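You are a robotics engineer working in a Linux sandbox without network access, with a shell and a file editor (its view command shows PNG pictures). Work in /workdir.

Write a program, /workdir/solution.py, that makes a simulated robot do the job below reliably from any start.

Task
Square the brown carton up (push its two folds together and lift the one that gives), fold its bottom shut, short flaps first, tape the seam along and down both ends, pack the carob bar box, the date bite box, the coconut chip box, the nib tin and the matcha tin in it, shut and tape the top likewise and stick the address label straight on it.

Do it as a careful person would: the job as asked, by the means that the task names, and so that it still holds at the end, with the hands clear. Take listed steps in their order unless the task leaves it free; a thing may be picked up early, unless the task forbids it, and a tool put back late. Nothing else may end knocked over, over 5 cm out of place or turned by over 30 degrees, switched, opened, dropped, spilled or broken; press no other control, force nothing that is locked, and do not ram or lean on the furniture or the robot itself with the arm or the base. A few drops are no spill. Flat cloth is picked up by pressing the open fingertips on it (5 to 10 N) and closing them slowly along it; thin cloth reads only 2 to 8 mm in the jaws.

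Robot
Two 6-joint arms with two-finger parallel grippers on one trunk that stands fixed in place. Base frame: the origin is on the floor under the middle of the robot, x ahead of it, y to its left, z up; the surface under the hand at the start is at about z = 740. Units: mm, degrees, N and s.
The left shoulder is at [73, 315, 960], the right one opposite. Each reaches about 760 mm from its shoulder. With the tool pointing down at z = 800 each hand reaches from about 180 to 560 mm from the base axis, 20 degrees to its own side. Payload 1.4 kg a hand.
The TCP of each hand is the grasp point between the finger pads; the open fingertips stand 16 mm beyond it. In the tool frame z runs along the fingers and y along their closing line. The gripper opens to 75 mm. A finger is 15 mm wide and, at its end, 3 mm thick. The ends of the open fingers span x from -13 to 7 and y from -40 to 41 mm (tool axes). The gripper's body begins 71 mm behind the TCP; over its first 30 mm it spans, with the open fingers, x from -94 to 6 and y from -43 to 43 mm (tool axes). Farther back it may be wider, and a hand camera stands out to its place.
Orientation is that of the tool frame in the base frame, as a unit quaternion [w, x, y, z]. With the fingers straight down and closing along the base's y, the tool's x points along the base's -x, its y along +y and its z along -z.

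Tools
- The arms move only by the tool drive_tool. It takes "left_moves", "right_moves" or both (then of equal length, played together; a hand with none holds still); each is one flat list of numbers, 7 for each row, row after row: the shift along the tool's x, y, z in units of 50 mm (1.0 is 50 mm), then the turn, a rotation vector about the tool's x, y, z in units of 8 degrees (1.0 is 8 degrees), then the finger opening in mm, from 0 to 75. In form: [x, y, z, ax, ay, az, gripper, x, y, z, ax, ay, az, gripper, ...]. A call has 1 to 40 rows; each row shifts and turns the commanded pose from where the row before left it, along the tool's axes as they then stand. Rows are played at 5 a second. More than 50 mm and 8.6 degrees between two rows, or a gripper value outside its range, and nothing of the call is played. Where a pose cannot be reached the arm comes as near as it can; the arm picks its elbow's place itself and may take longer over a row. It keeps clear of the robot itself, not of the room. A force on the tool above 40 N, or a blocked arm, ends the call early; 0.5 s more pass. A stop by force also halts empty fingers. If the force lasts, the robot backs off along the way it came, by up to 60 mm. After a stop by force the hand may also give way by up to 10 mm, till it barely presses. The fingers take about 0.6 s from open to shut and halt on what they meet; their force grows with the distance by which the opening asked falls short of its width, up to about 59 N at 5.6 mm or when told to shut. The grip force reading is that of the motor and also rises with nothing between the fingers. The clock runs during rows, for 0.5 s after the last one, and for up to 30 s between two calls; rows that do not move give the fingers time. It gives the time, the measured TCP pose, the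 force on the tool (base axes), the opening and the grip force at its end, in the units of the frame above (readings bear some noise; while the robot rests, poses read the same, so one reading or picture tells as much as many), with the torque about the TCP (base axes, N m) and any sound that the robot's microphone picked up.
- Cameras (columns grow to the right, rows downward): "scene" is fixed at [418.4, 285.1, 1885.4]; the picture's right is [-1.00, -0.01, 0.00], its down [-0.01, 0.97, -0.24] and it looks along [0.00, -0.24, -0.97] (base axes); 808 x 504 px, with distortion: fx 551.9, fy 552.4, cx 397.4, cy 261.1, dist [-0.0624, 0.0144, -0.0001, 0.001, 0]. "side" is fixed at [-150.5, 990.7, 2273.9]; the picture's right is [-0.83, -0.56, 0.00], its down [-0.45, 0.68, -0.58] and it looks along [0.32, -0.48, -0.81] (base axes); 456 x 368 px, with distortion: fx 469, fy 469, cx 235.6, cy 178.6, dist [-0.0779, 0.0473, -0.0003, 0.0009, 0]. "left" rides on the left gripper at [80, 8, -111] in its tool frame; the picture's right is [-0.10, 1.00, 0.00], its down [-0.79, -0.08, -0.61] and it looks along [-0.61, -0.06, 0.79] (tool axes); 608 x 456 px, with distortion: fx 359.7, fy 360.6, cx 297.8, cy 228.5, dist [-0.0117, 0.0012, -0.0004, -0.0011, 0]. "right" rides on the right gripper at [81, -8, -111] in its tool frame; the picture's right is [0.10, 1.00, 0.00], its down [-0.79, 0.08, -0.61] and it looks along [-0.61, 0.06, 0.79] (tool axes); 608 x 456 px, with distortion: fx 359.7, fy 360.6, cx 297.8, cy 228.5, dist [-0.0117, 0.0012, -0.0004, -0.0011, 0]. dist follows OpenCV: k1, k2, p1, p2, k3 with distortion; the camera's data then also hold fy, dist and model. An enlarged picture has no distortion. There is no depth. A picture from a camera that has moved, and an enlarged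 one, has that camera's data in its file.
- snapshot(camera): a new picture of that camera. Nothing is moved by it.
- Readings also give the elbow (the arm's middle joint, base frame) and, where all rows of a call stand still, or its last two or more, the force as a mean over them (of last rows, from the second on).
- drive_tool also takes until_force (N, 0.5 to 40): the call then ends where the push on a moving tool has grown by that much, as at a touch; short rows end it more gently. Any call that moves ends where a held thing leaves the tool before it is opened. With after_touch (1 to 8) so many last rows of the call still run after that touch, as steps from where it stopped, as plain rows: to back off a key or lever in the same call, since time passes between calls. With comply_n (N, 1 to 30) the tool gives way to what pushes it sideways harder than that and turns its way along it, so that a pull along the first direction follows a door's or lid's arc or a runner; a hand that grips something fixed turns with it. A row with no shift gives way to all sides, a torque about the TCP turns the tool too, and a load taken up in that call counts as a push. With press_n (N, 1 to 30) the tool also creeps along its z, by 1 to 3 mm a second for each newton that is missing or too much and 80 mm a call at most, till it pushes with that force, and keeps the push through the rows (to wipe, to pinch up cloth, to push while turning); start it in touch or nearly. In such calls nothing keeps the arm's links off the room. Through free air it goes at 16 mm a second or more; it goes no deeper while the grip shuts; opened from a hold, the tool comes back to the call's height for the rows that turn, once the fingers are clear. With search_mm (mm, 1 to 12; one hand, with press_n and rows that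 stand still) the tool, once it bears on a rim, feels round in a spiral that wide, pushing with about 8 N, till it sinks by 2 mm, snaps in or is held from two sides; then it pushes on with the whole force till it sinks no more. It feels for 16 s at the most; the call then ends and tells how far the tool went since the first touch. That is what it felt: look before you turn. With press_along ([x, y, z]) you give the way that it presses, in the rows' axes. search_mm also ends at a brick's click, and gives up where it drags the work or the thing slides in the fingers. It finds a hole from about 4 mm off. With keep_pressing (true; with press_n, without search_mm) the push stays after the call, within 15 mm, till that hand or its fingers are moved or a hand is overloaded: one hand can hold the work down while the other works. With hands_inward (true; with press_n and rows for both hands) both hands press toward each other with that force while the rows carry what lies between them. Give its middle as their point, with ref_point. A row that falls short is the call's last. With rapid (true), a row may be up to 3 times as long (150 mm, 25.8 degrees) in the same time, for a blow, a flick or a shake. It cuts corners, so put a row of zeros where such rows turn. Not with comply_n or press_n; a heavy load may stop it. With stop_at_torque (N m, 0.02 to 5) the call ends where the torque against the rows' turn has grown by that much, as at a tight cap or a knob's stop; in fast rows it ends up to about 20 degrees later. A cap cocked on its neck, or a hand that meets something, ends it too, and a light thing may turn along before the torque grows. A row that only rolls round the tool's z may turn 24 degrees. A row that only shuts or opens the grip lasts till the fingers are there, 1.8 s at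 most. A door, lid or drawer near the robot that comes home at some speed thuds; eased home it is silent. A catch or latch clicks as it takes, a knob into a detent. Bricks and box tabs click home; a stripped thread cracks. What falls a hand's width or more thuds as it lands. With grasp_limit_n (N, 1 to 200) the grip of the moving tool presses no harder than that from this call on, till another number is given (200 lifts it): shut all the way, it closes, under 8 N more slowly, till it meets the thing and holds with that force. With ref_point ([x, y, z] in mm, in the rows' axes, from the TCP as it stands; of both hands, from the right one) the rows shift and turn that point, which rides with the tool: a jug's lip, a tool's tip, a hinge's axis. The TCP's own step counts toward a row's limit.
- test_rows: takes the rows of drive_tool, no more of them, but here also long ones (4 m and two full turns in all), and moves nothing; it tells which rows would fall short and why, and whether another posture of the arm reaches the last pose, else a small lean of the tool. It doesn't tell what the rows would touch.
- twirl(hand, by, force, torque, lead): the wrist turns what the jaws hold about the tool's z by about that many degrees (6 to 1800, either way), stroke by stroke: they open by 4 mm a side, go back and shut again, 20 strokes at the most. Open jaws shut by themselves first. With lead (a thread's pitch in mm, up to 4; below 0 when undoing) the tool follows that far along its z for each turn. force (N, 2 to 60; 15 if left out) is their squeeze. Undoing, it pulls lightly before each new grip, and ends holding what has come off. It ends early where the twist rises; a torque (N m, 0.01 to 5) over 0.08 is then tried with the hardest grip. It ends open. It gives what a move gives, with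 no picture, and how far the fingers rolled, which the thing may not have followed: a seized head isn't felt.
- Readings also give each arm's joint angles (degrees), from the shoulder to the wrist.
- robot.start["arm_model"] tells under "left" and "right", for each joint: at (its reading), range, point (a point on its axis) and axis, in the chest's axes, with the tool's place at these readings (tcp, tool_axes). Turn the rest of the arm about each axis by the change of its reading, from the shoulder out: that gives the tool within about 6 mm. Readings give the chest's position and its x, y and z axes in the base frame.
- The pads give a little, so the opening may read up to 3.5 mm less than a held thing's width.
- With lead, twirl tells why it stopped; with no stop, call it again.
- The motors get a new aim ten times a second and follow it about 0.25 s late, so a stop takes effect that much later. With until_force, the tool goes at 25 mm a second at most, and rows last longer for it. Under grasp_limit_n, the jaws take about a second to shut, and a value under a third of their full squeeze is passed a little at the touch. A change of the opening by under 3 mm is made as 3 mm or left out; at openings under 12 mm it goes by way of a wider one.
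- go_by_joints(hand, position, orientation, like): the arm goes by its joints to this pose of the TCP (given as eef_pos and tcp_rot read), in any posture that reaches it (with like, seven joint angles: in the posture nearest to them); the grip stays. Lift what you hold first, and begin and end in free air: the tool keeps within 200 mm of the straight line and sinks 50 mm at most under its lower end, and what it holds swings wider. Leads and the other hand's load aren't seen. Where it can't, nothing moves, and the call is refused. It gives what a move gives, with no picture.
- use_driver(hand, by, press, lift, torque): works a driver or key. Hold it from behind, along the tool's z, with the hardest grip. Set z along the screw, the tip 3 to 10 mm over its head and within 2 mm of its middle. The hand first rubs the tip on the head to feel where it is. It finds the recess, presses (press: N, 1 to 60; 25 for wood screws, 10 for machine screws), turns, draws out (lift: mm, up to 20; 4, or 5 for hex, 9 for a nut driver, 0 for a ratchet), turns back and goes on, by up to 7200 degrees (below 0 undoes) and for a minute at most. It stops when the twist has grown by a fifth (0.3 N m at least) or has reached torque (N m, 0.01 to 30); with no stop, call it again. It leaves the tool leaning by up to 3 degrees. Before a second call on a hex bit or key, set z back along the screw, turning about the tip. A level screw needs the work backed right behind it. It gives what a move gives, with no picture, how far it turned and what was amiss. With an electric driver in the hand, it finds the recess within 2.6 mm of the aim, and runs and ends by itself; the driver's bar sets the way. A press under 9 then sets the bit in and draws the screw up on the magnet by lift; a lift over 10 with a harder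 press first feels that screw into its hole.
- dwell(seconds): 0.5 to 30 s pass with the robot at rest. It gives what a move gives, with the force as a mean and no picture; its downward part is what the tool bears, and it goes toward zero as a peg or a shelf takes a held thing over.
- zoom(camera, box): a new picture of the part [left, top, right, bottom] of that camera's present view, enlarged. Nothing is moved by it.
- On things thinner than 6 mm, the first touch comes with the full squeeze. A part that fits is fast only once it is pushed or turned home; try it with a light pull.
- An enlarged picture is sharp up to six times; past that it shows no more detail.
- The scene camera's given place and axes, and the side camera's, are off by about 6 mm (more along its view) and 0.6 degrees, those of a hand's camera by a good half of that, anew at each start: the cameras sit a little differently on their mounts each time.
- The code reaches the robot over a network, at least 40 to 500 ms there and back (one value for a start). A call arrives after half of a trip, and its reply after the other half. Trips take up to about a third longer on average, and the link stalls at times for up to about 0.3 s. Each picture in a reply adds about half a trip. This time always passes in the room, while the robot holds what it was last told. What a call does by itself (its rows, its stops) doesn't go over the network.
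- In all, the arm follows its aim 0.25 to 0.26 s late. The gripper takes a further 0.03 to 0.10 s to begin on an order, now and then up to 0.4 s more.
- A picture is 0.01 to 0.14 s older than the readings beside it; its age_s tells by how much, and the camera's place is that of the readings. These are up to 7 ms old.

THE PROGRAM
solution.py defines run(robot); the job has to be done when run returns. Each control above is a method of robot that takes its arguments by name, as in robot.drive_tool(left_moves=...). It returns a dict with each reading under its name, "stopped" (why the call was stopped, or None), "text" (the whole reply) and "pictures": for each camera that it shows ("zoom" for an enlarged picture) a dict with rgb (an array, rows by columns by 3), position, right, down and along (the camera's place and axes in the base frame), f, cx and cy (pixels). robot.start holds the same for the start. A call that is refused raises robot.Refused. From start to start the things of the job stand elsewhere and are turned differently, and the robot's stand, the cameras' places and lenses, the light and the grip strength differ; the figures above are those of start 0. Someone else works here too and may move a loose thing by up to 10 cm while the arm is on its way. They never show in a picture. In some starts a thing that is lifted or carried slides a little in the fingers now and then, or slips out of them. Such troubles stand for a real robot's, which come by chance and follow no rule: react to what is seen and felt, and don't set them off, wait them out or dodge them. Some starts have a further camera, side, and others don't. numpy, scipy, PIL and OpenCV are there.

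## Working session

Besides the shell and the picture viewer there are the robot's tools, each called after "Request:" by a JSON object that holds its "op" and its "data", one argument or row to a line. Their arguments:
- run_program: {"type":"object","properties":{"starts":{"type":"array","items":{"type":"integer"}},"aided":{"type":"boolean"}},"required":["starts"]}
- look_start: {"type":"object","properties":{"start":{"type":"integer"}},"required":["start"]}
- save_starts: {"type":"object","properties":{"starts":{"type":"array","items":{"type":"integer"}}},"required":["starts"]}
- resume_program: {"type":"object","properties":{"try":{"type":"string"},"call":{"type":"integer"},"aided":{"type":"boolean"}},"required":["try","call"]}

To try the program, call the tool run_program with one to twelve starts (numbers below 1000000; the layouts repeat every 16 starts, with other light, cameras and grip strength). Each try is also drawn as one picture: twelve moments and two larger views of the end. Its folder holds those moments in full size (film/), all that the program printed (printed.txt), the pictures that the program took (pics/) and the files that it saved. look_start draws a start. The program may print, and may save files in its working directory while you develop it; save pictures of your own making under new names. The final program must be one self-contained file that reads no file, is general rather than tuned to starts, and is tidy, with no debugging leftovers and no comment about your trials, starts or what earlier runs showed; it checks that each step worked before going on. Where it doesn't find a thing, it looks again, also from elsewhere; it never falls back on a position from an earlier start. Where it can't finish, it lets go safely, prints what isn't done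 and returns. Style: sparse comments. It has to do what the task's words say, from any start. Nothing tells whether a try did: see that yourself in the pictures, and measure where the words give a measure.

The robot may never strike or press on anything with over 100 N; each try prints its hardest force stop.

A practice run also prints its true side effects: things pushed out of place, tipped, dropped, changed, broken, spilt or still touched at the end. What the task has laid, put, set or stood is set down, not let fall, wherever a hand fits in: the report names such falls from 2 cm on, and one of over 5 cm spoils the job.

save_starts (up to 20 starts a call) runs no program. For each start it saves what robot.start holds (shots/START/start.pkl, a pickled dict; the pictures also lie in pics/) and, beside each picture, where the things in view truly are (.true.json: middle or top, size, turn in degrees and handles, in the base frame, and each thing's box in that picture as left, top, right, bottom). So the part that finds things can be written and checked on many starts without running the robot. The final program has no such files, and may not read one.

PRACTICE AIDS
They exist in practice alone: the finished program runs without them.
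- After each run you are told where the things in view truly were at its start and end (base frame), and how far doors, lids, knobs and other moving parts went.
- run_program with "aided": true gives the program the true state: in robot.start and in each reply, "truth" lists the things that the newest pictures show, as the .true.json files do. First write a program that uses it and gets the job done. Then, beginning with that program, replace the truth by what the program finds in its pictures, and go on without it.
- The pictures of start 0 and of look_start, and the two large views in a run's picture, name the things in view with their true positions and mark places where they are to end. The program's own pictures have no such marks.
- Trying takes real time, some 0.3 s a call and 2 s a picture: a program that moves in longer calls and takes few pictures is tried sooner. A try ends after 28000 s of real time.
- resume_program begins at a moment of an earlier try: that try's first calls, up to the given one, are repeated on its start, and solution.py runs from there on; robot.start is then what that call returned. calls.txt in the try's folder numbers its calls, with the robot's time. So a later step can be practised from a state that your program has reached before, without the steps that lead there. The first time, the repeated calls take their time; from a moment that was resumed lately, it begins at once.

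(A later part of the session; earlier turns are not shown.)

```bash
cd /workdir; sed -n 520,735p src/d_steps.py
```

```text
        arms.go("right", bridge(62), speed=15)
        arms.settle("right")
        arms.go("right", bridge(2), speed=8, push=-5 * UP, ramp=9)
        arms.settle("right")
        self.take_flap(*FLAP_END, self.flaps[0], 42)
        arms.go("left", *[self.pinch(box, *FLAP_END, lean, 42) for lean in (15, 28)], spin=4)
        arms.untrim("right")
        arms.go("right", bridge(40), speed=12, hold=0, push=FREE["right"])
        arms.shift("right", box.axes @ V(-10, -50, 70), hold=0)
        arms.park("right")

    def crease_far(self):
        """Bends the far long flap so far that, let go, it keeps the short ones down."""
        def lean_to(*leans, hold=0):
            self.arms.go("left", *[self.pinch(self.box, *FLAP_END, lean, 42) for lean in leans], spin=4, hold=hold)

        self.trap_short()
        lean_to(40, 50)
        self.tow(self.tape_at, *FLAP_END, 50, 42)
        lean_to(60, 70, hold=20)
        lean_to(56, 42, 28, hold=2)
        self.leave_flap(*FLAP_END, 28)
        self.arms.park("left")

    def fold_long(self):
        """The far flap goes first, against a brace on the near wall; pressed flat, it frees the near one of the short ones."""
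        arms, (far, near) = self.arms, self.flaps[:2]

        def wall(away, up=0):
            return self.box.tip(-78.5 - PAD - away, 0, self.top - 28 + up, ry(-50) @ DOWN, 70)

        arms.go("right", wall(45, 70), by_joints=True, hold=0)
        arms.go("right", wall(18), speed=15)
        arms.settle("right")
        arms.go("right", wall(0), speed=6)
        way_back = self.fold({"left": (V(0, 0, 0), along_seam(27, 25), 0)}, 76.7, self.top - 2, 81, far - 3)
        arms.move(push={"left": -16 * UP, "right": FREE["right"]})
        arms.untrim("right")
        arms.go("right", wall(25), wall(30, 70), speed=15, hold=0)
        way_back.update(self.fold({"right": (V(0, 0, 0), ry(-43) @ DOWN, 70)}, 76.7, self.top - 2, 81, near, 16))
        self.leave_folds(way_back)

    def fold_flaps(self):
        """Folds the short flaps, then the long ones, going by what the flaps are seen to do."""
        for _ in range(9):
            far, near, short = *self.flaps[:2], min(self.flaps[2:])
            if short < FOLDED < max(far, near):
                break
            if min(far, near) > FOLDED:
                return
            if short < FOLDED:
                place, action, outcome = self.fold_at, self.fold_short, [0, 0, 55, 55]
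            elif far < 18:
                place, action, outcome = self.fold_at, self.crease_far, [30, near, 82, 86]
            else:
                place, action, outcome = self.tape_at, self.fold_long, [47, 47, 86, 86]
            self.place(place, 22, 8)
            self.attempt(action)
            self.see_box(flaps=outcome)
        raise Trouble("the flaps would not stay folded")

    def at_gun(self, place, spot, attitude, up, grip=None):
        """A hand that leans to one side comes in from that side."""
        return place.at(*spot + V(0, up * attitude[1, 2] / attitude[2, 2], GUN_Z + up)), place.axes @ attitude, grip

    def see_gun(self):
        """If someone has moved the gun, its home has moved with it."""
        left, self.gun = self.gun, self.eyes.gun(self.gun)
        if not self.gun_held and not self.gun.near(left, 22, 12):
            self.gun_home = self.gun.moved(*left.local(self.gun_home.origin)[:2], self.gun_home.yaw - left.yaw)
        self.gun_held = False

    def grasp_gun(self, spot, attitude, trust=0):
        """The hand's own view corrects the aim across the handle and, as far as it is trusted, along it."""
        arms = self.arms
        arms.go("right", self.at_gun(self.gun, spot, attitude, 120, GUN_OPENING), by_joints=True, spin=8, hold=0)
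        arms.go("right", self.at_gun(self.gun, spot, attitude, 45))
        arms.settle("right")
        seen = self.eyes.below("right", see_gun, self.gun, 0.25, 40, 12)
        self.gun = self.gun.moved(*self.gun.local(seen.origin)[:2] * V(trust, 0.8), 0.5 * (seen.yaw - self.gun.yaw))
        arms.go("right", self.at_gun(self.gun, spot, attitude, 0), speed=8)
        self.gun_held = True
        self.shut_on("right", "handle", 17, 27 + 15 * abs(attitude[1, 2]))
        arms.untrim("right")
        arms.go("right", self.at_gun(self.gun, spot, attitude, 24), speed=6, push=3.5 * UP)

    def lay_gun(self, place, spot, attitude):
        arms = self.arms
        arms.go("right", self.at_gun(place, spot, attitude, 24), speed=10, spin=5)
        arms.settle("right", times=2)
        arms.go("right", self.at_gun(place, spot, attitude, 0), speed=5, push=FREE["right"], ramp=9)
        arms.fingers("right", GUN_OPENING)
        arms.untrim("right")
        arms.go("right", self.at_gun(place, spot, attitude, 120), hold=0)
        arms.park("right")
        self.gun = place
        self.see_gun()

    def off_wall(self, place, spot, attitude):
        """How far the wrist and its camera stay from the table's edge as the hand grips a gun that lies there."""
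        p, R, _ = self.at_gun(place, spot, attitude, 0)
        points = (*links("right", ik("right", p, R)[0])[2:4], p + R @ V(90, 0, -120))
        return min(self.wall.local(V(*points))[:, 1] - (78, 78, 25))

    def has_room(self, place, spot, attitude, spare):
        nearer = Place(*place.origin[:2] + V(0, 2 + 13 * spare), place.yaw)
        return (self.off_wall(place, spot, attitude) > 22 * spare
                and off_platform(*self.at_gun(place, spot, attitude, 0)[:2]) > 14 + 16 * spare
                and not self.arms.meets_robot("right", [self.at_gun(nearer, spot, attitude, up, GUN_OPENING) for up in (120, 45, 0)]))

    def turn_gun(self, goal):
        """The hand leans and grips off centre no more than it has to, to keep clear of the robot and of the table's edge."""
        def awkwardness(spot, hand, spare):
            cramp = max(0, 1 - self.off_wall(self.gun, spot, hand) / 48)
            return abs(hand[1, 2]) - hand[0, 2] / 4 + (TURN_GRIP - spot)[1] / 150 - spare / 3 + cramp

        hands = [rx(lean) @ ry(-pitch) @ DOWN for lean, pitch in product(range(-32, 25, 8), (18, 6, -6, -16))]
        grips = product((TURN_GRIP, TURN_GRIP - V(0, 7, 0)), hands, (0.4, 0))
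        for spot, hand, spare in sorted(grips, key=lambda grip: awkwardness(*grip)):
            if all(self.has_room(place, spot, hand, spare) for place in (self.gun, goal)):
                self.note("hand", spare * 10, deg(np.arcsin(hand[1::-1, 2])), spot[1], self.off_wall(self.gun, spot, hand), goal)
                if self.attempt(self.grasp_gun, spot, hand):
                    self.attempt(self.lay_gun, goal, spot, hand)
                return
        raise Trouble("the tape gun lies out of reach")

    def handy(self, place, spare):
        """Tells whether the hand can take a gun that lies there the way that taping needs."""
        roll = ik("right", *self.at_gun(place, TAPE_GRIP, TAPE_HAND, 0)[:2])[0][5]
        return 0 < roll < 113 - 6 * spare and self.has_room(place, TAPE_GRIP, TAPE_HAND, spare)

    def handy_place(self):
        """The gun's home, turned about the roll and shifted no more than it takes."""
        home = self.gun_home
        for turn, shift in sorted(grid((176, 4), (30, 10)) + V(0, 30), key=lambda change: np.abs(change) @ (1, 0.2)):
            place = Place(*(home.at(*ROLL) - rz(home.yaw + turn) @ ROLL)[:2] + shift * V(-0.4, 1), home.yaw + turn)
            if self.handy(place, 1):
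                return place
        raise Trouble("the tape gun lies out of reach")

    def take_gun(self):
        for _ in range(7):
            self.see_gun()
            goal = self.handy_place()
            if not self.handy(self.gun, 0) or not self.gun.near(goal, 40, 15):
                self.turn_gun(goal)
            elif self.attempt(self.lift_gun):
                return
        raise Trouble("the tape gun could not be picked up")

    def lift_gun(self):
        self.grasp_gun(TAPE_GRIP, TAPE_HAND, 0.7)
        self.arms.go("right", self.at_gun(self.gun, TAPE_GRIP, TAPE_HAND, 140), hold=0)

    def hold_shut(self):
        """Presses both long flaps down, one finger on each, beyond the middle of the seam."""
        arms, A = self.arms, along_seam(25)
        arms.go("left", self.box.tip(0, 57, self.top + 95, A, 70), by_joints=True, hold=0)
        arms.go("left", self.box.tip(0, 57, self.top + 55, A), speed=15)
        arms.settle("left")
        for up, share, opening in ((35, 0, 70), (22, 0.25, 62), (10, 0.5, 56), (0, 0.8, 54), (0, 1, 54)):
            arms.go("left", self.box.tip(0, 57, self.top + up, A, opening), speed=8, hold=1, ramp=2, push=-HOLD * share * UP)
            arms.trim("left", [UP], 0.5)
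        self.note("shut", self.box.local(arms.tip("left")) - self.top * UP)

    def hold_aside(self):
        arms, A = self.arms, along_seam(20, 22)
        arms.untrim("left")
        arms.shift("left", self.box.axes @ V(0, 25, 25), speed=6, hold=0, push=FREE["left"])
        arms.go("left", self.box.tip(60, 60, self.top + 25, A), self.box.tip(57, 15, self.top + 20, A, 0), speed=10)
        arms.settle("left")
        arms.go("left", self.box.tip(57, 15, self.top - 2, A), speed=6, hold=0)
        arms.go("left", push=-HOLD * UP, ramp=4, hold=3)

    def with_gun(self, y, z, tilt):
        """Pose of the hand that has the gun's roller over the seam, z above the carton's top."""
        A = self.box.axes @ np.array([[0, 0, -1], [0, -1, 0], [-1, 0, 0]]) @ rz(-tilt)
        return self.box.at(0, y, self.top + z) + A @ (TAPE_GRIP - ROLLER), A @ TAPE_HAND, None

    def roller_at(self):
        p, R = self.arms.pose("right")
        return (self.box.local(p + R @ TAPE_HAND.T @ (ROLLER - TAPE_GRIP)) - self.top * UP)[1:]

    def roll(self, *points, force=(0, 0), contact=None, gain=0.5, **options):
        """Takes the roller through (y, z, tilt) with a force along y and z; gives the y and z that it reached."""
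        arms, box = self.arms, self.box
        path = [self.with_gun(*point) for point in points]
        lever, push = box.at(0, points[-1][0], self.top + points[-1][1]) - path[-1][0], box.axes @ V(0, *force)
        brace = -HOLD * UP - np.clip(force[0], -5, 6) * box.axes[:, 1]
        arms.move(right=path, push={"right": np.r_[push + 4 * UP, np.cross(lever / 1000, push)], "left": brace}, **options)
        if gain:
            arms.trim("right", [box.axes[:, contact]] if contact else [], gain, lever)
        self.note("roll", points[-1], force, "->", self.roller_at(), arms.width("right"), " ".join(arms.sounds))
        return self.roller_at()

    def run_tape(self):
        arms, roll = self.arms, self.roll
        del arms.sounds[:]
        arms.go("right", self.with_gun(-95, 240 - self.top, 0), by_joints=True, hold=0, push=4 * UP)
        arms.go("right", self.with_gun(-150, 30, 10), speed=20, hold=0)
        roll((-150, -10, 10), speed=15, gain=0.8)
        roll((-145, -45, 10), speed=10, gain=0.8)
        roll((-136, -67, 10), speed=6)
        loose = arms.offset["right"]
        y, z = roll((-122, -67, 10), force=(3, 0), contact=1, speed=4, hold=3)
        roll((y, -67, 10), force=(8, 0), contact=1)
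        for height in (-50, -33, -17):
            y, z = roll((y - 3, height, 10), force=(7.5, 0), contact=1, speed=4)
        wall, arms.offset["right"] = y - 4, loose
        for height in range(-9, 46, 6):
            y, z = roll((wall + np.clip(height + 5, 0, 10), height, 10), force=(1.5, 0), gain=0, speed=3)
            if y > wall + 10 and z > -5:
                break
        else:
            raise Trouble("the roller did not get over the near edge")
        y, top = roll((max(y, wall + 22), z + 2, 10), force=(1, 0), gain=0, speed=3, hold=0)
```

```bash
cd /workdir; cat src/b_arms.py; cat build.py; cat batch.sh
```

```text
STAY = (None, None, None)
FREE = {"left": V(0, 0, 0), "right": V(0, 0, 0)}


def leaned(hand, p, R):
    """A pose that would stretch the arm is leaned outward about the fingertips."""
    tip, axis = p + 16 * R[:, 2], rz(heading(p - shoulder(hand)))[:, 1]
    for angle in range(21):
        S = from_rotvec(-angle * axis) @ R
        if ik(hand, tip - 16 * S[:, 2], S)[0][2] > 33:
            return tip - 16 * S[:, 2], S
    return p, R


def both(*pairs):
    """Turns a series of waypoints for each hand into a path for each hand."""
    return {hand: [pair[hand] for pair in pairs] for hand in pairs[0]}


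class Arms:
    """Drives the arms along waypoints (position, axes, opening), making up for their soft, sticky joints."""

    def __init__(self, robot):
        self.robot, self.now = robot, robot.start
        self.build = {h: Build(h) for h in SIDE}
        self.aim, self.sent = {h: self.pose(h) for h in SIDE}, {h: self.reading(h) for h in SIDE}
        self.grip = {h: float(np.clip(self.width(h), 0, 75)) for h in SIDE}
        self.sense, self.wrench, self.offset = ({h: np.zeros(6) for h in SIDE} for _ in range(3))
        self.rest = {h: (V(290, 350 * s, 1010), ry(-20) @ DOWN) for h, s in SIDE.items()}
        self.sounds, self.holding = [], set()

    def call(self, control, **arguments):
        try:
            reply = getattr(self.robot, control)(**arguments)
        except self.robot.Refused as refusal:
            raise Trouble(f"{control} was refused: {refusal}")
        if "left_eef_pos" in reply:
            self.now = reply
        for line in re.findall(r"heard: (.*)", reply["text"]):
            self.sounds += re.findall(r"[a-z]+", line)
        return reply

    def reading(self, hand):
        w, x, y, z = self.now[hand + "_tcp_rot"]
        return V(*self.now[hand + "_eef_pos"]), Rotation.from_quat([x, y, z, w]).as_matrix()

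    def joints(self, hand):
        return ik(hand, *self.reading(hand))[0]

    def pose(self, hand):
        return self.build[hand].links(self.joints(hand))[4:]

    def tip(self, hand):
        p, R = self.pose(hand)
        return p + 16 * R[:, 2]

    def width(self, hand):
        return self.now[hand + "_gripper_width"]

    def dwell(self, seconds):
        self.call("dwell", seconds=seconds)

    def by_joints(self, hand, p, R):
        """Also makes sure that the robot's commanded pose is the one that later rows count from."""
        asked = links(hand, np.clip(self.build[hand].joints(p, R), LOW + 3, HIGH - 3))[4:]
        x, y, z, w = Rotation.from_matrix(asked[1]).as_quat().tolist()
        reply = self.call("go_by_joints", hand=hand, position=asked[0].tolist(), orientation=[w, x, y, z])
        for state in (self.sense, self.wrench, self.offset):
            state[hand] = np.zeros(6)
        self.aim[hand], self.sent[hand] = (self.pose(hand), self.reading(hand)) if reply["stopped"] else ((p, R), asked)
        if reply["stopped"]:
            raise Trouble(reply["stopped"])

    def regain(self, hands):
        """Makes the commanded poses known again after a stop; hands that are too close together back off first."""
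        for backed in (False, True):
            try:
                for h in hands:
                    self.by_joints(h, *self.pose(h))
                return
            except Trouble:
                if backed:
                    raise
                self.call("drive_tool", **{h + "_moves": [0, 0, -0.4, 0, 0, 0, self.grip[h]] * 5 for h in hands})

    def interpolate(self, paths, speed, spin, by_joints):
        poses, at, grip = [], dict(self.aim), dict(self.grip)
        for i in range(max(map(len, paths.values()))):
            goal, n = {}, 1
            for h, path in paths.items():
                p, R, opening = path[min(i, len(path) - 1)]
                goal[h] = leaned(h, at[h][0] if p is None else p, at[h][1] if R is None else R)
                grip[h] = grip[h] if opening is None else opening
                way = np.linalg.norm(goal[h][0] - at[h][0]) / speed
                n = max(n, int(np.ceil(max(way, np.linalg.norm(rotvec(at[h][1].T @ goal[h][1])) / spin) - 1e-6)))
            for k in np.arange(1, n + 1) / n:
                step = {}
                for h, (p, R) in goal.items():
                    p0, R0 = at[h]
                    if by_joints:
                        arch = V(0, -min(1, 7 * k, 7 * (1 - k)) * min(6, np.linalg.norm(p - p0) / 40), 0, 0, 0, 0)
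                        step[h] = (*links(h, (1 - k) * ik(h, p0, R0)[0] + k * ik(h, p, R)[0] + arch)[4:], grip[h])
                    else:
                        step[h] = (p0 + k * (p - p0), R0 @ from_rotvec(k * rotvec(R0.T @ R)), grip[h])
                poses.append(step)
            at.update(goal)
        return poses

    def meets_robot(self, hand, path):
        """Asks the robot whether it would be in its own way, with the fingers set as the path has them."""
        if self.grip[hand] != path[-1][2]:
            self.fingers(hand, path[-1][2])
        rows, (p0, R0) = [], self.sent[hand]
        for step in self.interpolate({hand: path}, 60, 15, True):
            p, R = links(hand, self.build[hand].joints(*step[hand][:2]))[4:]
            rows += np.r_[(p - p0) @ R0 / 50, rotvec(R0.T @ R) / 8, step[hand][2]].tolist()
            p0, R0 = p, R
        return "would meet" in self.call("test_rows", **{hand + "_moves": rows})["text"]

    def command(self, hand, q, sense, wrench):
        """The pose to ask for so that the arm stands at q and pushes with the wrench."""
        reach = np.linalg.norm((links(hand, q)[3] - shoulder(hand))[:2])
        friction = V(0.27, 0.95 + 0.003 * (reach - 330), 0.87, 0.72, 0.6, 0.55)
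        give = deg(jacobian(hand, q).T @ wrench / STIFFNESS) if wrench.any() else 0
        return links(hand, np.clip(q + give + friction * sense + self.offset[hand], LOW + 3, HIGH - 3))[4:]

    def move(self, left=None, right=None, speed=30, spin=6, hold=2, push=None, ramp=3, by_joints=False, again=True, **options):
        """Speed and spin are per row; push gives each hand a force or wrench, reached over ramp rows and kept."""
        paths = {h: path for h, path in (("left", left), ("right", right)) if path}
        push = push or {}
        paths.update({h: [STAY] for h in push if h not in paths})
        poses = self.interpolate(paths, speed, spin, by_joints)
        poses += poses[-1:] * hold
        for h in paths:
            if margin(h, [poses[-1][h]]) < -25:
                raise Trouble(f"the {h} hand cannot reach there")
        before, sent, rows = dict(self.wrench), dict(self.sent), []
        self.wrench.update({h: np.r_[w, np.zeros(6)][:6] for h, w in push.items()})
        joints, wanted = {h: self.build[h].joints(*self.aim[h]) for h in paths}, {h: self.wrench[h] for h in paths}
        for i, step in enumerate(poses):
            goal, n, k = {}, 1, min(1, (i + 1) / min(ramp, len(poses)))
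            for h in paths:
                q = self.build[h].joints(*step[h][:2])
                self.sense[h], joints[h] = np.clip(self.sense[h] + (q - joints[h]) / 0.12, -1, 1), q
                p, R = goal[h] = self.command(h, q, self.sense[h], (1 - k) * before[h] + k * self.wrench[h])
                n = max(n, int(np.linalg.norm(p - sent[h][0]) / 49) + 1,
                        int(np.linalg.norm(rotvec(sent[h][1].T @ R)) / 8.4) + 1)
            for rest in range(n, 0, -1):
                row = {"step": i}
                for h, (p, R) in goal.items():
                    shift, turn = (p - sent[h][0]) / rest, rotvec(sent[h][1].T @ R) / rest
                    row[h] = np.round(np.r_[sent[h][1].T @ shift / 50, turn / 8, step[h][2]], 7).tolist()
                    sent[h] = (sent[h][0] + shift, sent[h][1] @ from_rotvec(turn))
                rows.append(row)
        for i in range(0, len(rows), 40):
            part = rows[i:i + 40]
            reply = self.call("drive_tool", **{h + "_moves": sum((row[h] for row in part), []) for h in paths}, **options)
            self.grip.update({h: part[-1][h][6] for h in paths})
            self.holding -= {h for h in paths if self.grip[h]}
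            stop = reply["stopped"] or ""
            short = [float(x) for pair in re.findall(r"short by ([\d.]+) mm and ([\d.]+)", reply["text"]) for x in pair]
            if stop or short:
                self.regain(paths)
                harmless = "held thing left" in stop and not any(f"({h} hand)" in stop for h in self.holding)
                if (stop and not harmless) or max(short, default=0) > 22:
                    raise Trouble(stop or "a pose was out of reach")
                if again:
                    rest = both(*poses[part[-1]["step"]:])
                    self.move(**rest, speed=speed, spin=spin, push=wanted, again=False, **options)
                return
        self.sent = sent
        self.aim.update({h: poses[-1][h][:2] for h in paths})

    def go(self, hand, *waypoints, push=None, **options):
        self.move(**{hand: list(waypoints) or [STAY]}, push=None if push is None else {hand: push}, **options)

    def shift(self, hand, by, **options):
        self.go(hand, (self.aim[hand][0] + by, None, None), **options)

    def fingers(self, hand, opening, hold=3, **options):
        self.go(hand, (None, None, opening), hold=hold, **options)

    def grasp(self, hand, limit=200, hold=3):
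        self.fingers(hand, 0, hold, grasp_limit_n=limit)
        self.holding.add(hand)

    def trim(self, hand, held=(), gain=0.7, lever=V(0, 0, 0)):
        """Offsets the joints against the pose error, except in the directions in which the lever's end is held."""
        (p, R), (p0, R0) = self.pose(hand), self.aim[hand]
        error = np.r_[(p0 - p) / 1000, rad(rotvec(R0 @ R.T))]
        for normal in held:
            error[:3] -= normal * (normal @ (error[:3] + np.cross(error[3:], lever / 1000)))
        change = deg(np.linalg.solve(jacobian(hand, ik(hand, p0, R0)[0]), error))
        self.offset[hand] = np.clip(self.offset[hand] + gain * change, -8, 8)

    def settle(self, *hands, times=1):
        for _ in range(times):
            for h in hands:
                self.trim(h)
            self.move(**{h: [STAY] for h in hands}, hold=1)

    def untrim(self, *hands):
        for h in hands or SIDE:
            self.offset[h] = np.zeros(6)

    def park(self, *hands):
        """Takes hands that are in free air out of the cameras' way."""
        self.untrim(*hands)
        hands = hands or tuple(SIDE)
        self.move(**{h: [(*self.rest[h], None)] for h in hands},
                  speed=40, spin=8, hold=0, by_joints=True, push={h: FREE[h] for h in hands})
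        for h in hands:
            self.by_joints(h, *self.aim[h])
import glob,sys,re
code=''.join(open(f).read() for f in sorted(glob.glob('/workdir/src/*.py')))
open('/workdir/dev/lib.py','w').write(code)
def strip(code):
    L=[l for l in code.split('\n') if not re.match(r'\s*(self\.note|self\.arms\.job\.(note|saw))\(',l)]
    for i,l in enumerate(L):
        if l.strip()=='except Trouble as trouble:':
            ind=len(l)-len(l.lstrip());j=i+1
            while j<len(L) and len(L[j])-len(L[j].lstrip())>ind: j+=1
            if 'trouble' not in ' '.join(L[i+1:j]): L[i]=l.replace(' as trouble','')
    out='\n'.join(L);compile(out,'solution.py','exec');assert '.note(' not in out and 'arms.job' not in out
    return out
if len(sys.argv)>1 and sys.argv[1]=='final': open('/workdir/solution.py','w').write(strip(code))
else: open('/workdir/solution.py','w').write("import sys;sys.path.insert(0,'/workdir/dev')\nfrom h import *\n"+sys.stdin.read())
#!/bin/bash
cd /workdir; python build.py <<'F'
def run(robot):
    j=Dev(robot);j.quiet='all'
    if j.do(*STEPS): j.view('scene',j.box.at(0,0,100),170,'end')
    else: j.view('scene',j.box.at(0,0,100),230,'end')
F
```

```bash
cd /workdir; cat src/c2_eyes.py
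```

```text
TALL, SHORT = 179.0, 106.0  # height of the shut end, bottom up and bottom down
BOARD, FEEDER = 8, 75
# Width, length and height of the goods, and their hues
GOODS = {"carob bar box": ((50, 120, 32), -90), "date bite box": ((48, 95, 36), 20), "coconut chip box": ((45, 90, 36), 132),
         "nib tin": ((54, 54, 38), -36), "matcha tin": ((54, 54, 38), 72)}
RED = -38
PLATFORM = block((-86, 163), (-440, 440), (808, 858))  # the arms stand on it
GUN = Pattern([drum(37, 8.5, 36, [57]), block((-152, -23), (-28.5, -6.5), (22, 52))])
GUN_BOARD = Pattern([block((-165, 165), (-85, 85), [BOARD])], border=10)
TRAY = Pattern([block((-150, 150), (-95, 95), [BOARD])], border=10, doubt=0.05)  # the board under the goods
SLOTS = Pattern([block((51 * s, 122 * s), (-3, 3), [12]) for s in (1, -1)])


def good_pattern(name):
    w, l, h = GOODS[name][0]
    zs = (BOARD + 4, BOARD + h)
    if w == l:
        return Pattern([drum(0, 0, w / 2, zs)], [drum(0, 0, 0.41 * w, zs[1:])])
    return Pattern([block((-w / 2, w / 2), (-l / 2, l / 2), zs)], [block((-0.3 * w, 0.3 * w), (-0.43 * l, 0.43 * l), zs[1:])])


def see_good(view, name, guess, radius):
    """Of the two ways round, the one is given that suits the left wrist."""
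    (w, l, _), hue = GOODS[name]
    least = 0.65 * view.wood if 0 < hue < 30 else 0.15
    place, score = good_pattern(name).find(view, view.hue(hue, least, 0.25), guess, radius, 0 if w == l else 90 if radius > 60 else 25)
    square = heading(place.origin - shoulder("left")) + 90
    yaw = square if w == l else square + wrap(place.yaw - square + 12, 180) - 12 if radius > 60 else place.yaw
    return Place(*place.origin[:2], yaw), score


def see_gun(view, guess, radius):
    place, score = GUN.find(view, view.hue(RED, 0.3, 0.35), guess, radius, 180 if radius > 200 else 35)
    return Place(*place.origin[:2], wrap(place.yaw)), score


def hull(mask, size):
    """The convex hull of those parts of a mask that are at least so wide; everything, if there are none."""
    solid = cv2.morphologyEx(mask.astype(np.uint8), cv2.MORPH_OPEN, np.ones((size, size)))
    return cv2.fillConvexPoly(solid, cv2.convexHull(cv2.findNonZero(solid)), 1) if solid.any() else solid + 1


def see_board(view, pattern, guess, radius):
    """Only what lies within the table's outline counts, as a board may overhang a floor that is as grey."""
    view.open *= hull(view.brown, 9)
    return pattern.find(view, 1 - view.brown.astype(np.float32), guess, radius, 20)


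def see_label(view, guess, radius, height=FEEDER):
    """The label's x points from its overhanging end to the feeder."""
    light = cv2.morphologyEx(view.colour[..., 0], cv2.MORPH_CLOSE, np.ones((int(4 * view.scale(guess.origin)) | 1,) * 2))
    level = np.median(light[view.brown]) if view.brown.any() else np.median(light)
    white = np.clip((light - level + 0.5) / 0.6, 0, 1) * np.clip((0.8 * view.wood - np.abs(view.colour[..., 1])) / 0.12, 0, 1)
    pattern = Pattern([block((-57, 57), (-38, 38), [height])], border=12)
    place, score = pattern.find(view, white.astype(np.float32), guess, radius, 90 if radius > 60 else 20)
    away = heading(place.origin - shoulder("right"))
    return Place(*place.origin[:2], wrap(place.yaw - away, 180) + away), score


def fit_flat(view, guess, radius, degrees, scaled=False):
    """Place of the flat carton, how well it shows, and by what share it looks too large."""
    def model(n):
        return guess.at(n[0], n[1], 0) + FLAT_ENDS * (1 + n[3] / 100) @ rz(guess.yaw + n[2]).T

    scale, n = view.scale(guess.origin), np.zeros(4)
    coarse = Match(view, model, FLAT_WIDTHS, n, int(scale * (1.5 * radius + 5 * degrees)) + 8)
    n = coarse.best(grid((radius, 2), (radius, 2), (degrees, 0.7), (0, 1)), 2 * scale)
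    for sigmas in ((4, 3, 3, 2), (2, 1.5, 1.5)):
        n = n + Match(view, model, FLAT_WIDTHS, n, 12).refine(V(20, 20, 5, 2 if scaled else 0.01), n * V(0, 0, 0, 1), sigmas)
    return guess.moved(*n[:3]), Match(view, model, FLAT_WIDTHS, n, 6).score(), n[3] / 100


def find_flat(view, guess, radius):
    light, size = view.colour[..., 0], int(12 * view.scale(guess.origin)) | 1
    dark = cv2.morphologyEx(light, cv2.MORPH_BLACKHAT, np.ones((size, size)))
    among_card = cv2.blur(view.brown.astype(np.float32), (3 * size, 3 * size)) > 0.6
    slots = SLOTS.find(view, np.clip(dark / 0.8, 0, 1) * among_card, guess, radius, 90)[0]
    place, score, _ = max((fit_flat(view, slots.moved(yaw=turn).moved(y=40), 10, 2) for turn in (0, 180)), key=lambda fit: fit[1])
    return Place(*place.origin[:2], wrap(place.yaw)), score


def outline(face):
    return [(a, b, 0) for a, b in zip(face, np.roll(face, -1, 0))]


def standing(top, shear, angles):
    """Faces and lines of the standing carton; the flaps are the far and near long ones, then the left and right short ones."""
    faces, lines = [], []
    for (out, half, wide, hinge), angle in zip(((V(1, 0, 0), 77, 107, 2), (V(-1, 0, 0), 77, 107, 2),
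                                               (V(0, 1, 0), 112, 72, 5.7), (V(0, -1, 0), 112, 72, 5.7)), angles):
        across, foot, edge = np.cross(UP, out), out * (half + 1), out * half + UP * (top - hinge)
        tip = edge + 75 * (np.cos(rad(angle)) * UP - np.sin(rad(angle)) * out)
        wall = V(*[foot + s * (wide + 6) * across + z * UP for s, z in ((-1, top - hinge), (-1, 0), (1, 0), (1, top - hinge))])
        flap = V(edge - wide * across, tip - wide * across, tip + wide * across, edge + wide * across)
        faces += [wall, flap]
        lines += outline(wall)[1:] + outline(flap)[:3]
    skew = V((1, np.sin(rad(shear)), 0), (0, 1, 0), (0, 0, 1))
    ends, widths = pieces(lines)
    return V(*faces) @ skew, ends @ skew, widths


def shut(top, shear):
    """Faces and lines of the carton with its upper end shut."""
    ring = V((78, 113, 0), (-78, 113, 0), (-78, -113, 0), (78, -113, 0)) @ V((1, np.sin(rad(shear)), 0), (0, 1, 0), (0, 0, 1))
    lid = ring + (top - 1) * UP
    walls = [V(a, b, b + (top - 1) * UP, a + (top - 1) * UP) for a, b in zip(ring, np.roll(ring, -1, 0))]
    return V(lid, *walls), *pieces([line for wall in walls for line in outline(wall)[:3]])


def lying(angle):
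    """Faces and lines of the opened carton that lies on a long wall."""
    rise = 150 * V(0, -np.cos(rad(angle)), np.sin(rad(angle))) + 3.5 * UP
    ring, x = [V(0, 111, 0), V(0, -111, 0), V(0, -111, 0) + rise, V(0, 111, 0) + rise], V(1, 0, 0)
    faces = V(*[(a - 124 * x, a + 124 * x, b + 124 * x, b - 124 * x) for a, b in zip(ring, np.roll(ring, -1, 0))])
    lines = []
    for s in (1, -1):
        lines += [(rise + a, rise + b, width) for a, b, width in (
            (V(126 * s, -107, 0), V(126 * s, 107, 0), 0), (V(50.7 * s, -107, 0), V(50.7 * s, 107, 0), 3),
            (V(-50, 111 * s, 0), V(50, 111 * s, 0), 0), (V(51, 107 * s, 0), V(126, 107 * s, 0), 0),
            (V(-51, 107 * s, 0), V(-126, 107 * s, 0), 0))]
        lines += [(V(-124, 112 * s, 1), V(124, 112 * s, 1), 0), (V(126 * s, -107, 2), V(126 * s, 107, 2), 0)]
        lines += [(V(122 * s, y, 3), V(122 * s, y, -6) + rise, 0) for y in (111, -111)]
    return faces, *pieces(lines)


def unhidden(eye, points, faces):
    ray = eye - points
    ray /= np.linalg.norm(ray, axis=1)[:, None]
    shown = np.ones(len(points), bool)
    for corner, u, _, v in faces:
        normal = np.cross(u - corner, v - corner)
        distance = (corner - points) @ normal / (ray @ normal + 1e-9)
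        hit = (points + distance[:, None] * ray - corner) @ np.linalg.pinv(V(u - corner, v - corner))
        shown &= ~((distance > 8) & np.all((hit > 0) & (hit < 1), 1))
    return shown


class Solid:
    """Fits a carton to a view. Its numbers are x, y and yaw from the guess, then those of its shape."""

    def __init__(self, view, shape, guess, numbers):
        self.view, self.shape, self.guess, self.start = view, shape, guess, np.r_[0, 0, 0, numbers].astype(float)
        self.n, self.scale = self.start.copy(), view.scale(guess.origin + 100 * UP)

    def placed(self, n):
        place = self.guess.moved(*n[:3])
        faces, ends, widths = self.shape(*n[3:])
        return place.origin + faces @ place.axes.T, place.origin + ends @ place.axes.T, widths

    def match(self, n, mm):
        faces, ends, widths = self.placed(n)
        shown = unhidden(self.view.position, ends.mean(1), faces)
        return Match(self.view, lambda m: self.placed(m)[1], widths, n, int(mm * self.scale) + 4, shown)

    def locate(self, radius, degrees):
        changes = grid((radius, 3), (radius, 3), (degrees, 1.5))
        changes = np.c_[changes, np.zeros((len(changes), len(self.n) - 3))]
        self.n += self.match(self.n, 1.5 * radius + 2.5 * degrees).best(changes, 3 * self.scale)

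    def scan(self, i, values):
        """Tries the values for one number, with a slight liking for the expected one."""
        def worth(value):
            match = self.match(np.where(np.arange(len(self.n)) == i, value, self.n), 3)
            moving = np.abs(match.slope[:, i]) > 0
            share = (match.strength[moving].max(1).sum() + 2) / (match.seen[moving].max(1).sum() + 3)
            return share - min(0.09, 0.003 * abs(value - self.start[i]))

        self.n[i] = max(values, key=worth)

    def refine(self, spread):
        for sigmas in ((3, 2.5, 2), (2, 1.5, 1.5)):
            self.n += self.match(self.n, 8).refine(np.r_[8, 8, 3, spread], 0 * self.n, V(*sigmas) * self.scale)
        return self.guess.moved(*self.n[:3]), self.match(self.n, 3).score()


def fit_tube(view, guess, radius):
    solid = Solid(view, lying, guess, [90])
    solid.locate(radius, 15)
    place, score = solid.refine([4])
    return (place, solid.n[3]), score


def fit_box(view, guess, radius, top, likely):
    """Begins with the likely flaps, and with other shapes and turns only if they fit badly."""
    flaps = likely[0]
    least = np.where(np.min(likely, 0) > V(180, 180, 45, 45), 42, -18)  # a short flap that has been folded stays so
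    shapes = [[0, *angles] for angles in likely] + [[-7, *flaps], [7, *flaps], [0, *flaps[:2], 0, 0], [0, 0, 0, 55, 55], [-20, 0, 0, 0, 0]]
    turns = (0, 36, -36, 72, -72)
    starts = [(0, shape) for shape in shapes] if radius < 100 else [(a, shape) for shape in shapes[:2] for a in turns]
    fits = []
    for turn, shape in starts:
        solid = Solid(view, lambda shear, *angles: standing(top, shear, angles), guess.moved(yaw=turn), np.maximum(shape, [-90, *least]))
        solid.locate(radius, 18)
        for stage in range(3):
            for i in range(4, 8) if stage else ():
                solid.scan(i, np.arange(least[i - 4], 91, 6))
            solid.refine([3, 3, 3, 3, 3])
            solid.locate(6, 3)
            place, score = solid.refine([3, 4, 4, 4, 4])
            surprise = np.minimum(np.abs(solid.n[4:] - flaps), 40).sum()
            fits.append(((place, solid.n[3], solid.n[4:].copy()), score - 0.0005 * surprise))
        if max(score for _, score in fits) > 0.845:
            break
    return max(fits, key=lambda fit: fit[1])


def fit_shut(view, guess, radius, top):
    fits = []
    for shear in (0, -4, 4):
        solid = Solid(view, lambda shear: shut(top, shear), guess, [shear])
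        solid.locate(radius, 18)
        fits.append(solid.refine([2]))
    return max(fits, key=lambda fit: fit[1])


def tape_share(view, box, top):
    """Along what share of the seam tape shows: a band that is unlike the card beside it, and no dark gap."""
    spots = V(*[[box.at(x, y, top) for x in (-55, -48, -8, -4, 0, 4, 8, 48, 55)] for y in range(-96, 97, 4)])
    pixels = view.project(spots)
    colour, seen = view.sample(view.colour, pixels), view.sample(view.open, pixels).min(1) > 0.5
    change = colour[:, 2:7] - np.median(colour[:, [0, 1, 7, 8]], axis=1)[:, None]
    taped = (np.linalg.norm(change.mean(1) * V(0.6, 1, 1), axis=1) > 0.045) & (change[..., 0].min(1) > -0.4)
    taped &= np.abs(colour[:, 1, 0] - colour[:, 7, 0]) < 0.2
    return taped[seen].sum() / max(seen.sum(), 25)


def sight_flat(view, flat):
    """Finds the flat carton in a hand's picture; gives its points, and the picture's lines that they lie on."""
    ends = flat.origin + FLAT_ENDS @ flat.axes.T

    def model(n):
        return view.position + ((ends - view.position) @ view.axes - n[3:]) @ from_rotvec(n[:3]) @ view.axes.T

    n, still = np.zeros(6), (0, 1)
    n += Match(view, model, FLAT_WIDTHS, n, 90).best(grid((11, 0.5), (11, 0.5), (9, 1), still, still, still), 3)
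    n += Match(view, model, FLAT_WIDTHS, n, 30).best(grid((1.5, 0.3), (1.5, 0.3), (2, 0.5), still, still, (24, 4)), 2)
    rough = np.r_[n[:3], 0, 0, 0]
    for sigmas in ((6, 5, 4, 4, 3), (4, 3, 2.5, 2, 2), (2, 2, 1.5, 1.5)):
        n += Match(view, model, FLAT_WIDTHS, n, 16).refine(V(3, 3, 3, 15, 15, 15), n - rough, sigmas)
    match = Match(view, model, FLAT_WIDTHS, n, 8)
    offset, trust = match.targets(np.zeros(6), 1.5)
    if match.score() > 0.52 and trust.sum() > 15:
        return ends.mean(1), match.middle + offset[:, None] * match.normal, match.normal * np.sqrt(trust)[:, None]


def fit_build(hand, sightings):
    """The arm's build that explains the sightings (joints, view, points, pixels, normals); drops those that stay far off."""
    def errors(numbers):
        build = Build(hand, numbers)
        for q, view, points, pixels, normals in sightings:
            view.position, view.axes = build.camera(q, *view.given)
            yield np.sum((view.project(points) - pixels) * normals, 1)

    while len(sightings) >= 4:
        fit = least_squares(lambda x: np.concatenate([*errors(x), 3 * x / Build.SPREAD]), np.zeros(18), loss="soft_l1",
                            f_scale=1.5, x_scale=Build.SPREAD, max_nfev=30)
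        misfit = [np.linalg.norm(error) / np.linalg.norm(sighting[4]) for error, sighting in zip(errors(fit.x), sightings)]
        if max(misfit) < 2.5:
            return Build(hand, fit.x)
        del sightings[np.argmax(misfit)]
    return Build(hand)


def vantages(hand, target, count):
    """Postures, as different as can be, in which the hand's camera looks at the target."""
    rng, found = np.random.default_rng(0), []
    for yaw, pitch, lean, roll, distance in rng.uniform((-135, -15, -30, -60, 240), (135, 40, 30, 60, 340), (1500, 5)):
        R = rz(yaw) @ ry(-pitch) @ rx(lean) @ DOWN @ rz(roll)
        p = target - R @ (V(80, 8 * SIDE[hand], -111) + distance * V(-0.39, 0, 0.92))
        q, room = ik(hand, p, R)
        if room > 12 and 865 < p[2] < 970 and 230 < p[0] < 510 and -130 < p[1] * SIDE[hand] < 330 and links(hand, q)[3][2] > 950:
            found.append((p, R, q * V(2, 1, 1, 1, 1, 0.6)))
    chosen = found[:1]
    while len(chosen) < min(count, len(found)):
        chosen.append(max(found, key=lambda a: min(np.linalg.norm(a[2] - b[2]) for b in chosen)))
    return [(p, R, 75) for p, R, q in sorted(chosen, key=lambda a: a[2][5])]


def rim(xs, ys):
    corners = V((xs[0], ys[0]), (xs[1], ys[0]), (xs[1], ys[1]), (xs[0], ys[1]))
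    return np.vstack([np.linspace(a, b, 16, endpoint=False) for a, b, _ in outline(corners)])


FLAT_RIM = rim((-125, 125), (-183, 183))


class Room:
    """The bare table, from a view in which the carton still lies flat."""
    CENTRE, HALF, STEP = V(450, -100, TABLE + 3), 700, 3

    def __init__(self, view, flat):
        brown, known = view.plan(view.brown.astype(np.float32), self.CENTRE, self.HALF, self.STEP)
        bare = ((brown > 0.5) & (known > 0.5)).astype(np.uint8)
        self.beyond = ndimage.binary_opening((hull(bare, 8) == 0) & (known > 0.5), np.ones((6, 6)))
        carton = cv2.fillConvexPoly(np.zeros_like(bare), cv2.convexHull(self.cells(flat.origin + FLAT_ENDS[:, 0] @ flat.axes.T)), 1)
        carton = cv2.dilate(carton, np.ones((3, 3)))
        parts = ndimage.label(cv2.morphologyEx(bare | carton, cv2.MORPH_OPEN, np.ones((4, 4))))[0]
        bare = parts == parts[tuple(self.cells(flat.origin)[::-1])]
        table = hull(bare & (carton == 0), 4)
        self.inland = (ndimage.distance_transform_edt(table) - ndimage.distance_transform_edt(1 - table)) * self.STEP
        taken = ndimage.binary_opening(~bare & (self.inland > 12) & (known > 0.5), np.ones((5, 5)))
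        self.space = (ndimage.distance_transform_edt(~taken) - ndimage.distance_transform_edt(taken)) * self.STEP

    def cells(self, points):
        n = self.HALF // self.STEP
        return np.clip(np.round((points[..., :2] - self.CENTRE[:2]) / self.STEP) + n, 0, 2 * n).astype(np.int32)

    def least(self, chart, places, points):
        """Least value of the chart under the points, for each place (x, y, yaw)."""
        x, y, yaw = np.moveaxis(places[..., None], -2, 0)
        spots = x + 1j * y + np.exp(1j * rad(yaw)) * (points @ [1, 1j])
        cells = self.cells(np.stack([spots.real, spots.imag], -1))
        return chart[cells[..., 1], cells[..., 0]].min(-1)

    def inside(self, points):
        return self.inland[tuple(self.cells(points).T[::-1])].T

    def right_edge(self, place):
        """Where the table ends to the right of a place; a wall may stand there. An edge that is not seen is taken to be near."""
        for y in range(-70, -235, -3):
            line = place.origin + block(range(-100, 350, 10), [y], [0]) @ place.axes.T
            if self.beyond[tuple(self.cells(line).T[::-1])].mean() > 0.14:
                break
        return place.moved(y=y)

    def slack(self, middles):
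        """By how many millimetres the flat carton, with its middle at these places, lies well enough to be squared."""
        yaw = middles[..., 2]
        x, y = middles[..., 0] - 75 * np.sin(rad(yaw)), middles[..., 1] + 75 * np.cos(rad(yaw))
        return np.min([self.least(self.space, middles, FLAT_RIM) - 2, self.least(self.space, middles, rim((-12, 12), (-204, 204))) - 5,
                       self.least(self.inland, middles, rim((-60, 60), (-215, 215))),
                       x - 358, 450 - x, y + 150, 100 - y, (492 + 1.9 * yaw - x - 0.9 * y) / 1.3,
                       3 * (yaw + 10 - np.maximum(y - 30, 0) / 8), 3 * (20 - yaw)], 0)

    def next_slide(self, middle):
        """End of the next straight slide on the way to a good place; None if there is no way."""
        here = middle.numbers()
        ticks = [np.arange(low, high, step) + (at - low) % step for low, high, step, at in
                 zip((250, -330, -130), (560, 110, 130), (8, 8, 4), here)]
        places = np.stack(np.meshgrid(*ticks, indexing="ij"), -1)
        slack = np.stack([self.slack(part) for part in places])
        clearance = np.stack([self.least(self.space, part, FLAT_RIM) for part in places])
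        overhang = np.stack([np.maximum(50 - self.least(self.inland, part, np.zeros((1, 2))), 0) for part in places])
        toll, cost = 1 + np.maximum(10 - clearance, 0) ** 2 / 12 + overhang, 3 * np.maximum(18 - slack, 0) + 1e4 * (slack < 0)
        for _ in range(70):
            cost = np.minimum(cost, ndimage.minimum_filter(cost, 3, mode="nearest") + toll)
        at, steps = np.array([np.argmin(np.abs(t - v)) for t, v in zip(ticks, here)]), grid(*[(1, 1)] * 3)
        if cost[tuple(at)] > 1e4:
            return None
        path = []
        while not path or cost[path[-1]] < 3 * max(18 - slack[path[-1]], 0) + 1e4 * (slack[path[-1]] < 0):
            near = np.clip(at + steps, 0, V(*cost.shape) - 1).astype(int)
            at = near[np.argmin(cost[tuple(near.T)] + 0.01 * np.abs(steps).sum(1))]
            path.append(tuple(at))
        if min(clearance[cell] for cell in path) < min(clearance[path[0]], 0) - 5:
            return None
        for i, end in reversed(list(enumerate(path))):
            allowed = min(8, *(clearance[cell] for cell in path[:i + 1])) - 3
            line = np.linspace(here, places[end], 12)[1:]
            if i < 2 or (abs(line[-1, 2] - here[2]) <= 40 and self.least(self.space, line, FLAT_RIM).min() >= allowed):
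                return Place(*places[end])

    def nearest(self, wish, points):
        """The place near the wished one at which the points have room."""
        places = wish.numbers() + grid((45, 3), (60, 3), (0, 1))
        shortfall = np.maximum(22 - self.least(self.space, places, points), 0)
        return Place(*places[np.argmin(4 * shortfall + np.linalg.norm(places - wish.numbers(), axis=1))])


class Eyes:
    def __init__(self, arms):
        self.arms = arms
        pictures = arms.robot.start.get("pictures", {})
        self.fixed = {name: View(pictures[name]) for name in ("scene", "side") if name in pictures}
        self.shift, self.missed = {name: np.zeros(3) for name in self.fixed}, None

    def look(self, camera, around=None, radius=0):
        arms, box = self.arms, None
        if around is not None:
            whole = self.fixed[camera]
            centre, half = whole.project(around - self.shift[camera]), radius * whole.scale(around)
            half = np.minimum(half * whole.size / whole.size[1], whole.size / 2)
            centre = np.clip(centre, half, whole.size - half)
            box = [int(v) for v in (*(centre - half), *(centre + half))]
        reply = arms.call("zoom", camera=camera, box=box) if box else arms.call("snapshot", camera=camera)
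        view = View(reply["pictures"]["zoom" if box else camera])
        if camera in SIDE:
            view.position, view.axes = arms.build[camera].camera(arms.joints(camera), *view.given)
        else:
            view.position = view.position + self.shift[camera]
            view.hide(PLATFORM)
        for h in SIDE:
            view.cover(arms.build[h].links(arms.joints(h)), arms.width(h), own=h == camera)
        return view

    def from_hand(self, target):
        """A view of the target from the nearer hand, held high."""
        hand = "left" if target[1] > 0 else "right"
        away, poses = heading(target - shoulder(hand)), []
        for r, swing, pitch, roll in grid((30, 30), (20, 20), (20, 5), (100, 25)) + V(270, 0, 20, 0):
            p, R = shoulder(hand) + rz(away + swing) @ V(r, 0, 60), rz(away + swing) @ ry(-pitch) @ DOWN @ rz(roll)
            off_centre = np.linalg.norm(unit((target - p) @ R - V(80, 0, -111)) - V(-0.39, 0, 0.92))
            poses.append((off_centre + (300 - r + 2 * abs(swing) + abs(roll)) / 1500 + (ik(hand, p, R)[1] < 2), p, R))
        self.arms.go(hand, (*min(poses, key=lambda pose: pose[0])[1:], None), by_joints=True, hold=4)
        view = self.look(hand)
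        self.arms.park(hand)
        return view

    def seek(self, what, see, around, size, radius, least, sure=0):
        """Looks for a thing near where it should be, then farther afield and from elsewhere, till it is sure."""
        wide, sightings = max(radius, 130), []
        for camera, r in (("scene", radius), *((camera, wide) for camera in self.fixed), (None, wide)):
            view = self.look(camera, around, size + r) if camera else self.from_hand(around)
            found, score = see(view, r)
            self.arms.job.saw(what, camera, view, found, score, least)
            if score > least:
                sightings.append((found, score - 0.15 * (camera == "side")))
                if score > sure:
                    break
        if not sightings:
            raise Trouble(f"the {what} was not found")
        return max(sightings, key=lambda sighting: sighting[1])[0]

    def below(self, hand, see, guess, least, mm=80, degrees=360):
        """Where a hand that is about to take a thing sees it. Missed twice in one place, it is only hard to see from there."""
        view = self.look(hand)
        found, score = see(view, guess, 45)
        self.arms.job.saw("below", hand, view, found, score, least, guess)
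        if score > least and found.near(guess, mm, degrees):
            return found
        missed, self.missed = self.missed, guess
        if missed and missed.near(guess, 15, 360):
            return guess
        raise Trouble("it is not where it was")

    def clear_the_view(self):
        """Chooses resting places from which the arms hide little of the table."""
        eye = self.fixed["scene"].position
        table = block(np.linspace(220, 640, 8), np.linspace(-570, 420, 16), (TABLE + 30,))
        points = np.vstack([table, block(np.linspace(270, 560, 6), np.linspace(-170, 150, 6), (TABLE + 250,))])
        rays = (points - eye) / np.linalg.norm(points - eye, axis=1)[:, None]
        for h, s in SIDE.items():
            def hidden(pose):
                centres, radii = zip(*spheres(links(h, ik(h, *pose)[0])))
                return (np.linalg.norm(np.cross((centres - eye)[:, None], rays), axis=2) < V(*radii)[:, None] + 15).any(0).sum()

            places = [(a, shoulder(h) + rz(s * a) @ V(r, 0, 60)) for r in (235, 195, 160) for a in (12, 30, 50, 70)]
            poses = [(p, rz(s * a) @ ry(-15) @ DOWN) for a, p in places if p[1] > -445]
            self.arms.rest[h] = min(poses, key=hidden)

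    def flat(self, guess, radius=30):
        return self.seek("flat carton", lambda view, r: find_flat(view, guess.moved(y=-40), r),
                         guess.at(0, -75, 10), 190, radius, 0.58, 0.65)

    def first_flat(self):
        """Finds the carton; its size tells how far off the cameras are, and the scene camera sets the frame for all."""
        flat = self.flat(self.flat(Place(420, -20, 0), 330))
        for camera in self.fixed:
            view = self.look(camera, flat.at(0, -75, 10), 230)
            seen, score, excess = fit_flat(view, flat, 45, 2, scaled=True)
            if score > 0.58:
                self.shift[camera] += excess * (seen.origin - view.position) + flat.origin - seen.origin
        return flat

    def calibrate(self, hand, flat):
        """Learns the arm's build from what its camera sees of the flat carton."""
        arms, shots = self.arms, []
        for pose in vantages(hand, np.maximum(flat.at(0, -75, 10), V(290, 100 * SIDE[hand] - 300, 0)), 10):
            arms.go(hand, pose, by_joints=True, speed=45, spin=8, hold=3)
            shots.append((arms.joints(hand), self.look(hand)))
        arms.park(hand)
        for _ in range(2):
            for q, view in shots:
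                view.position, view.axes = arms.build[hand].camera(q, *view.given)
            sightings = [(q, view, *lines) for q, view in shots if (lines := sight_flat(view, flat))]
            arms.build[hand] = fit_build(hand, sightings)
            self.arms.job.note("build", hand, len(sightings), arms.build[hand].numbers)
        arms.by_joints(hand, *arms.rest[hand])
        return len(sightings) >= 6

    def tube(self, guess):
        return self.seek("opened carton", lambda view, r: fit_tube(view, guess, r), guess.at(0, 0, 90), 160, 45, 0.6)

    def box(self, guess, top, likely):
        """Place of the standing carton, how far it is out of square, and the angles of its flaps."""
        return self.seek("carton", lambda view, r: fit_box(view, guess, r, top, likely), guess.at(0, 0, 0.7 * top), 145, 42, 0.74)

    def shut(self, guess, top):
        """Place of the shut carton, and whether tape shows along its seam."""
        def see(view, radius):
            box, score = fit_shut(view, guess, radius, top)
            return (box, tape_share(view, box, top) > 0.8), score

        return self.seek("shut carton", see, guess.at(0, 0, 0.7 * top), 145, 42, 0.68)

    def gun(self, guess, radius=40):
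        try:
            return self.seek("tape gun", lambda view, r: see_gun(view, guess, r), guess.at(0, 0, 50), 150, radius, 0.62, 0.74)
        except Trouble:
            if radius > 200:
                raise
            return self.gun(self.gun(guess, 330))

    def board(self, pattern, guess):
        return self.seek("grey board", lambda view, r: see_board(view, pattern, guess, r), guess.at(0, 0, BOARD), 170, 80, 0.5)

    def good(self, name, guess, radius=70):
        return self.seek(name, lambda view, r: see_good(view, name, guess, r), guess.at(0, 0, 40), 60, radius, 0.36, 0.52)

    def label(self, guess, radius=70, height=FEEDER):
        return self.seek("address label", lambda view, r: see_label(view, guess, r, height),
                         guess.at(0, 0, height), 70, radius, 0.6, 0.66)

    def label_gone(self, place):
        view = self.look("scene", place.at(0, 0, FEEDER), 110)
        _, score = see_label(view, place, 20)
        self.arms.job.saw("address label", "scene", view, _, score, 0.5)
        return score < 0.5
```

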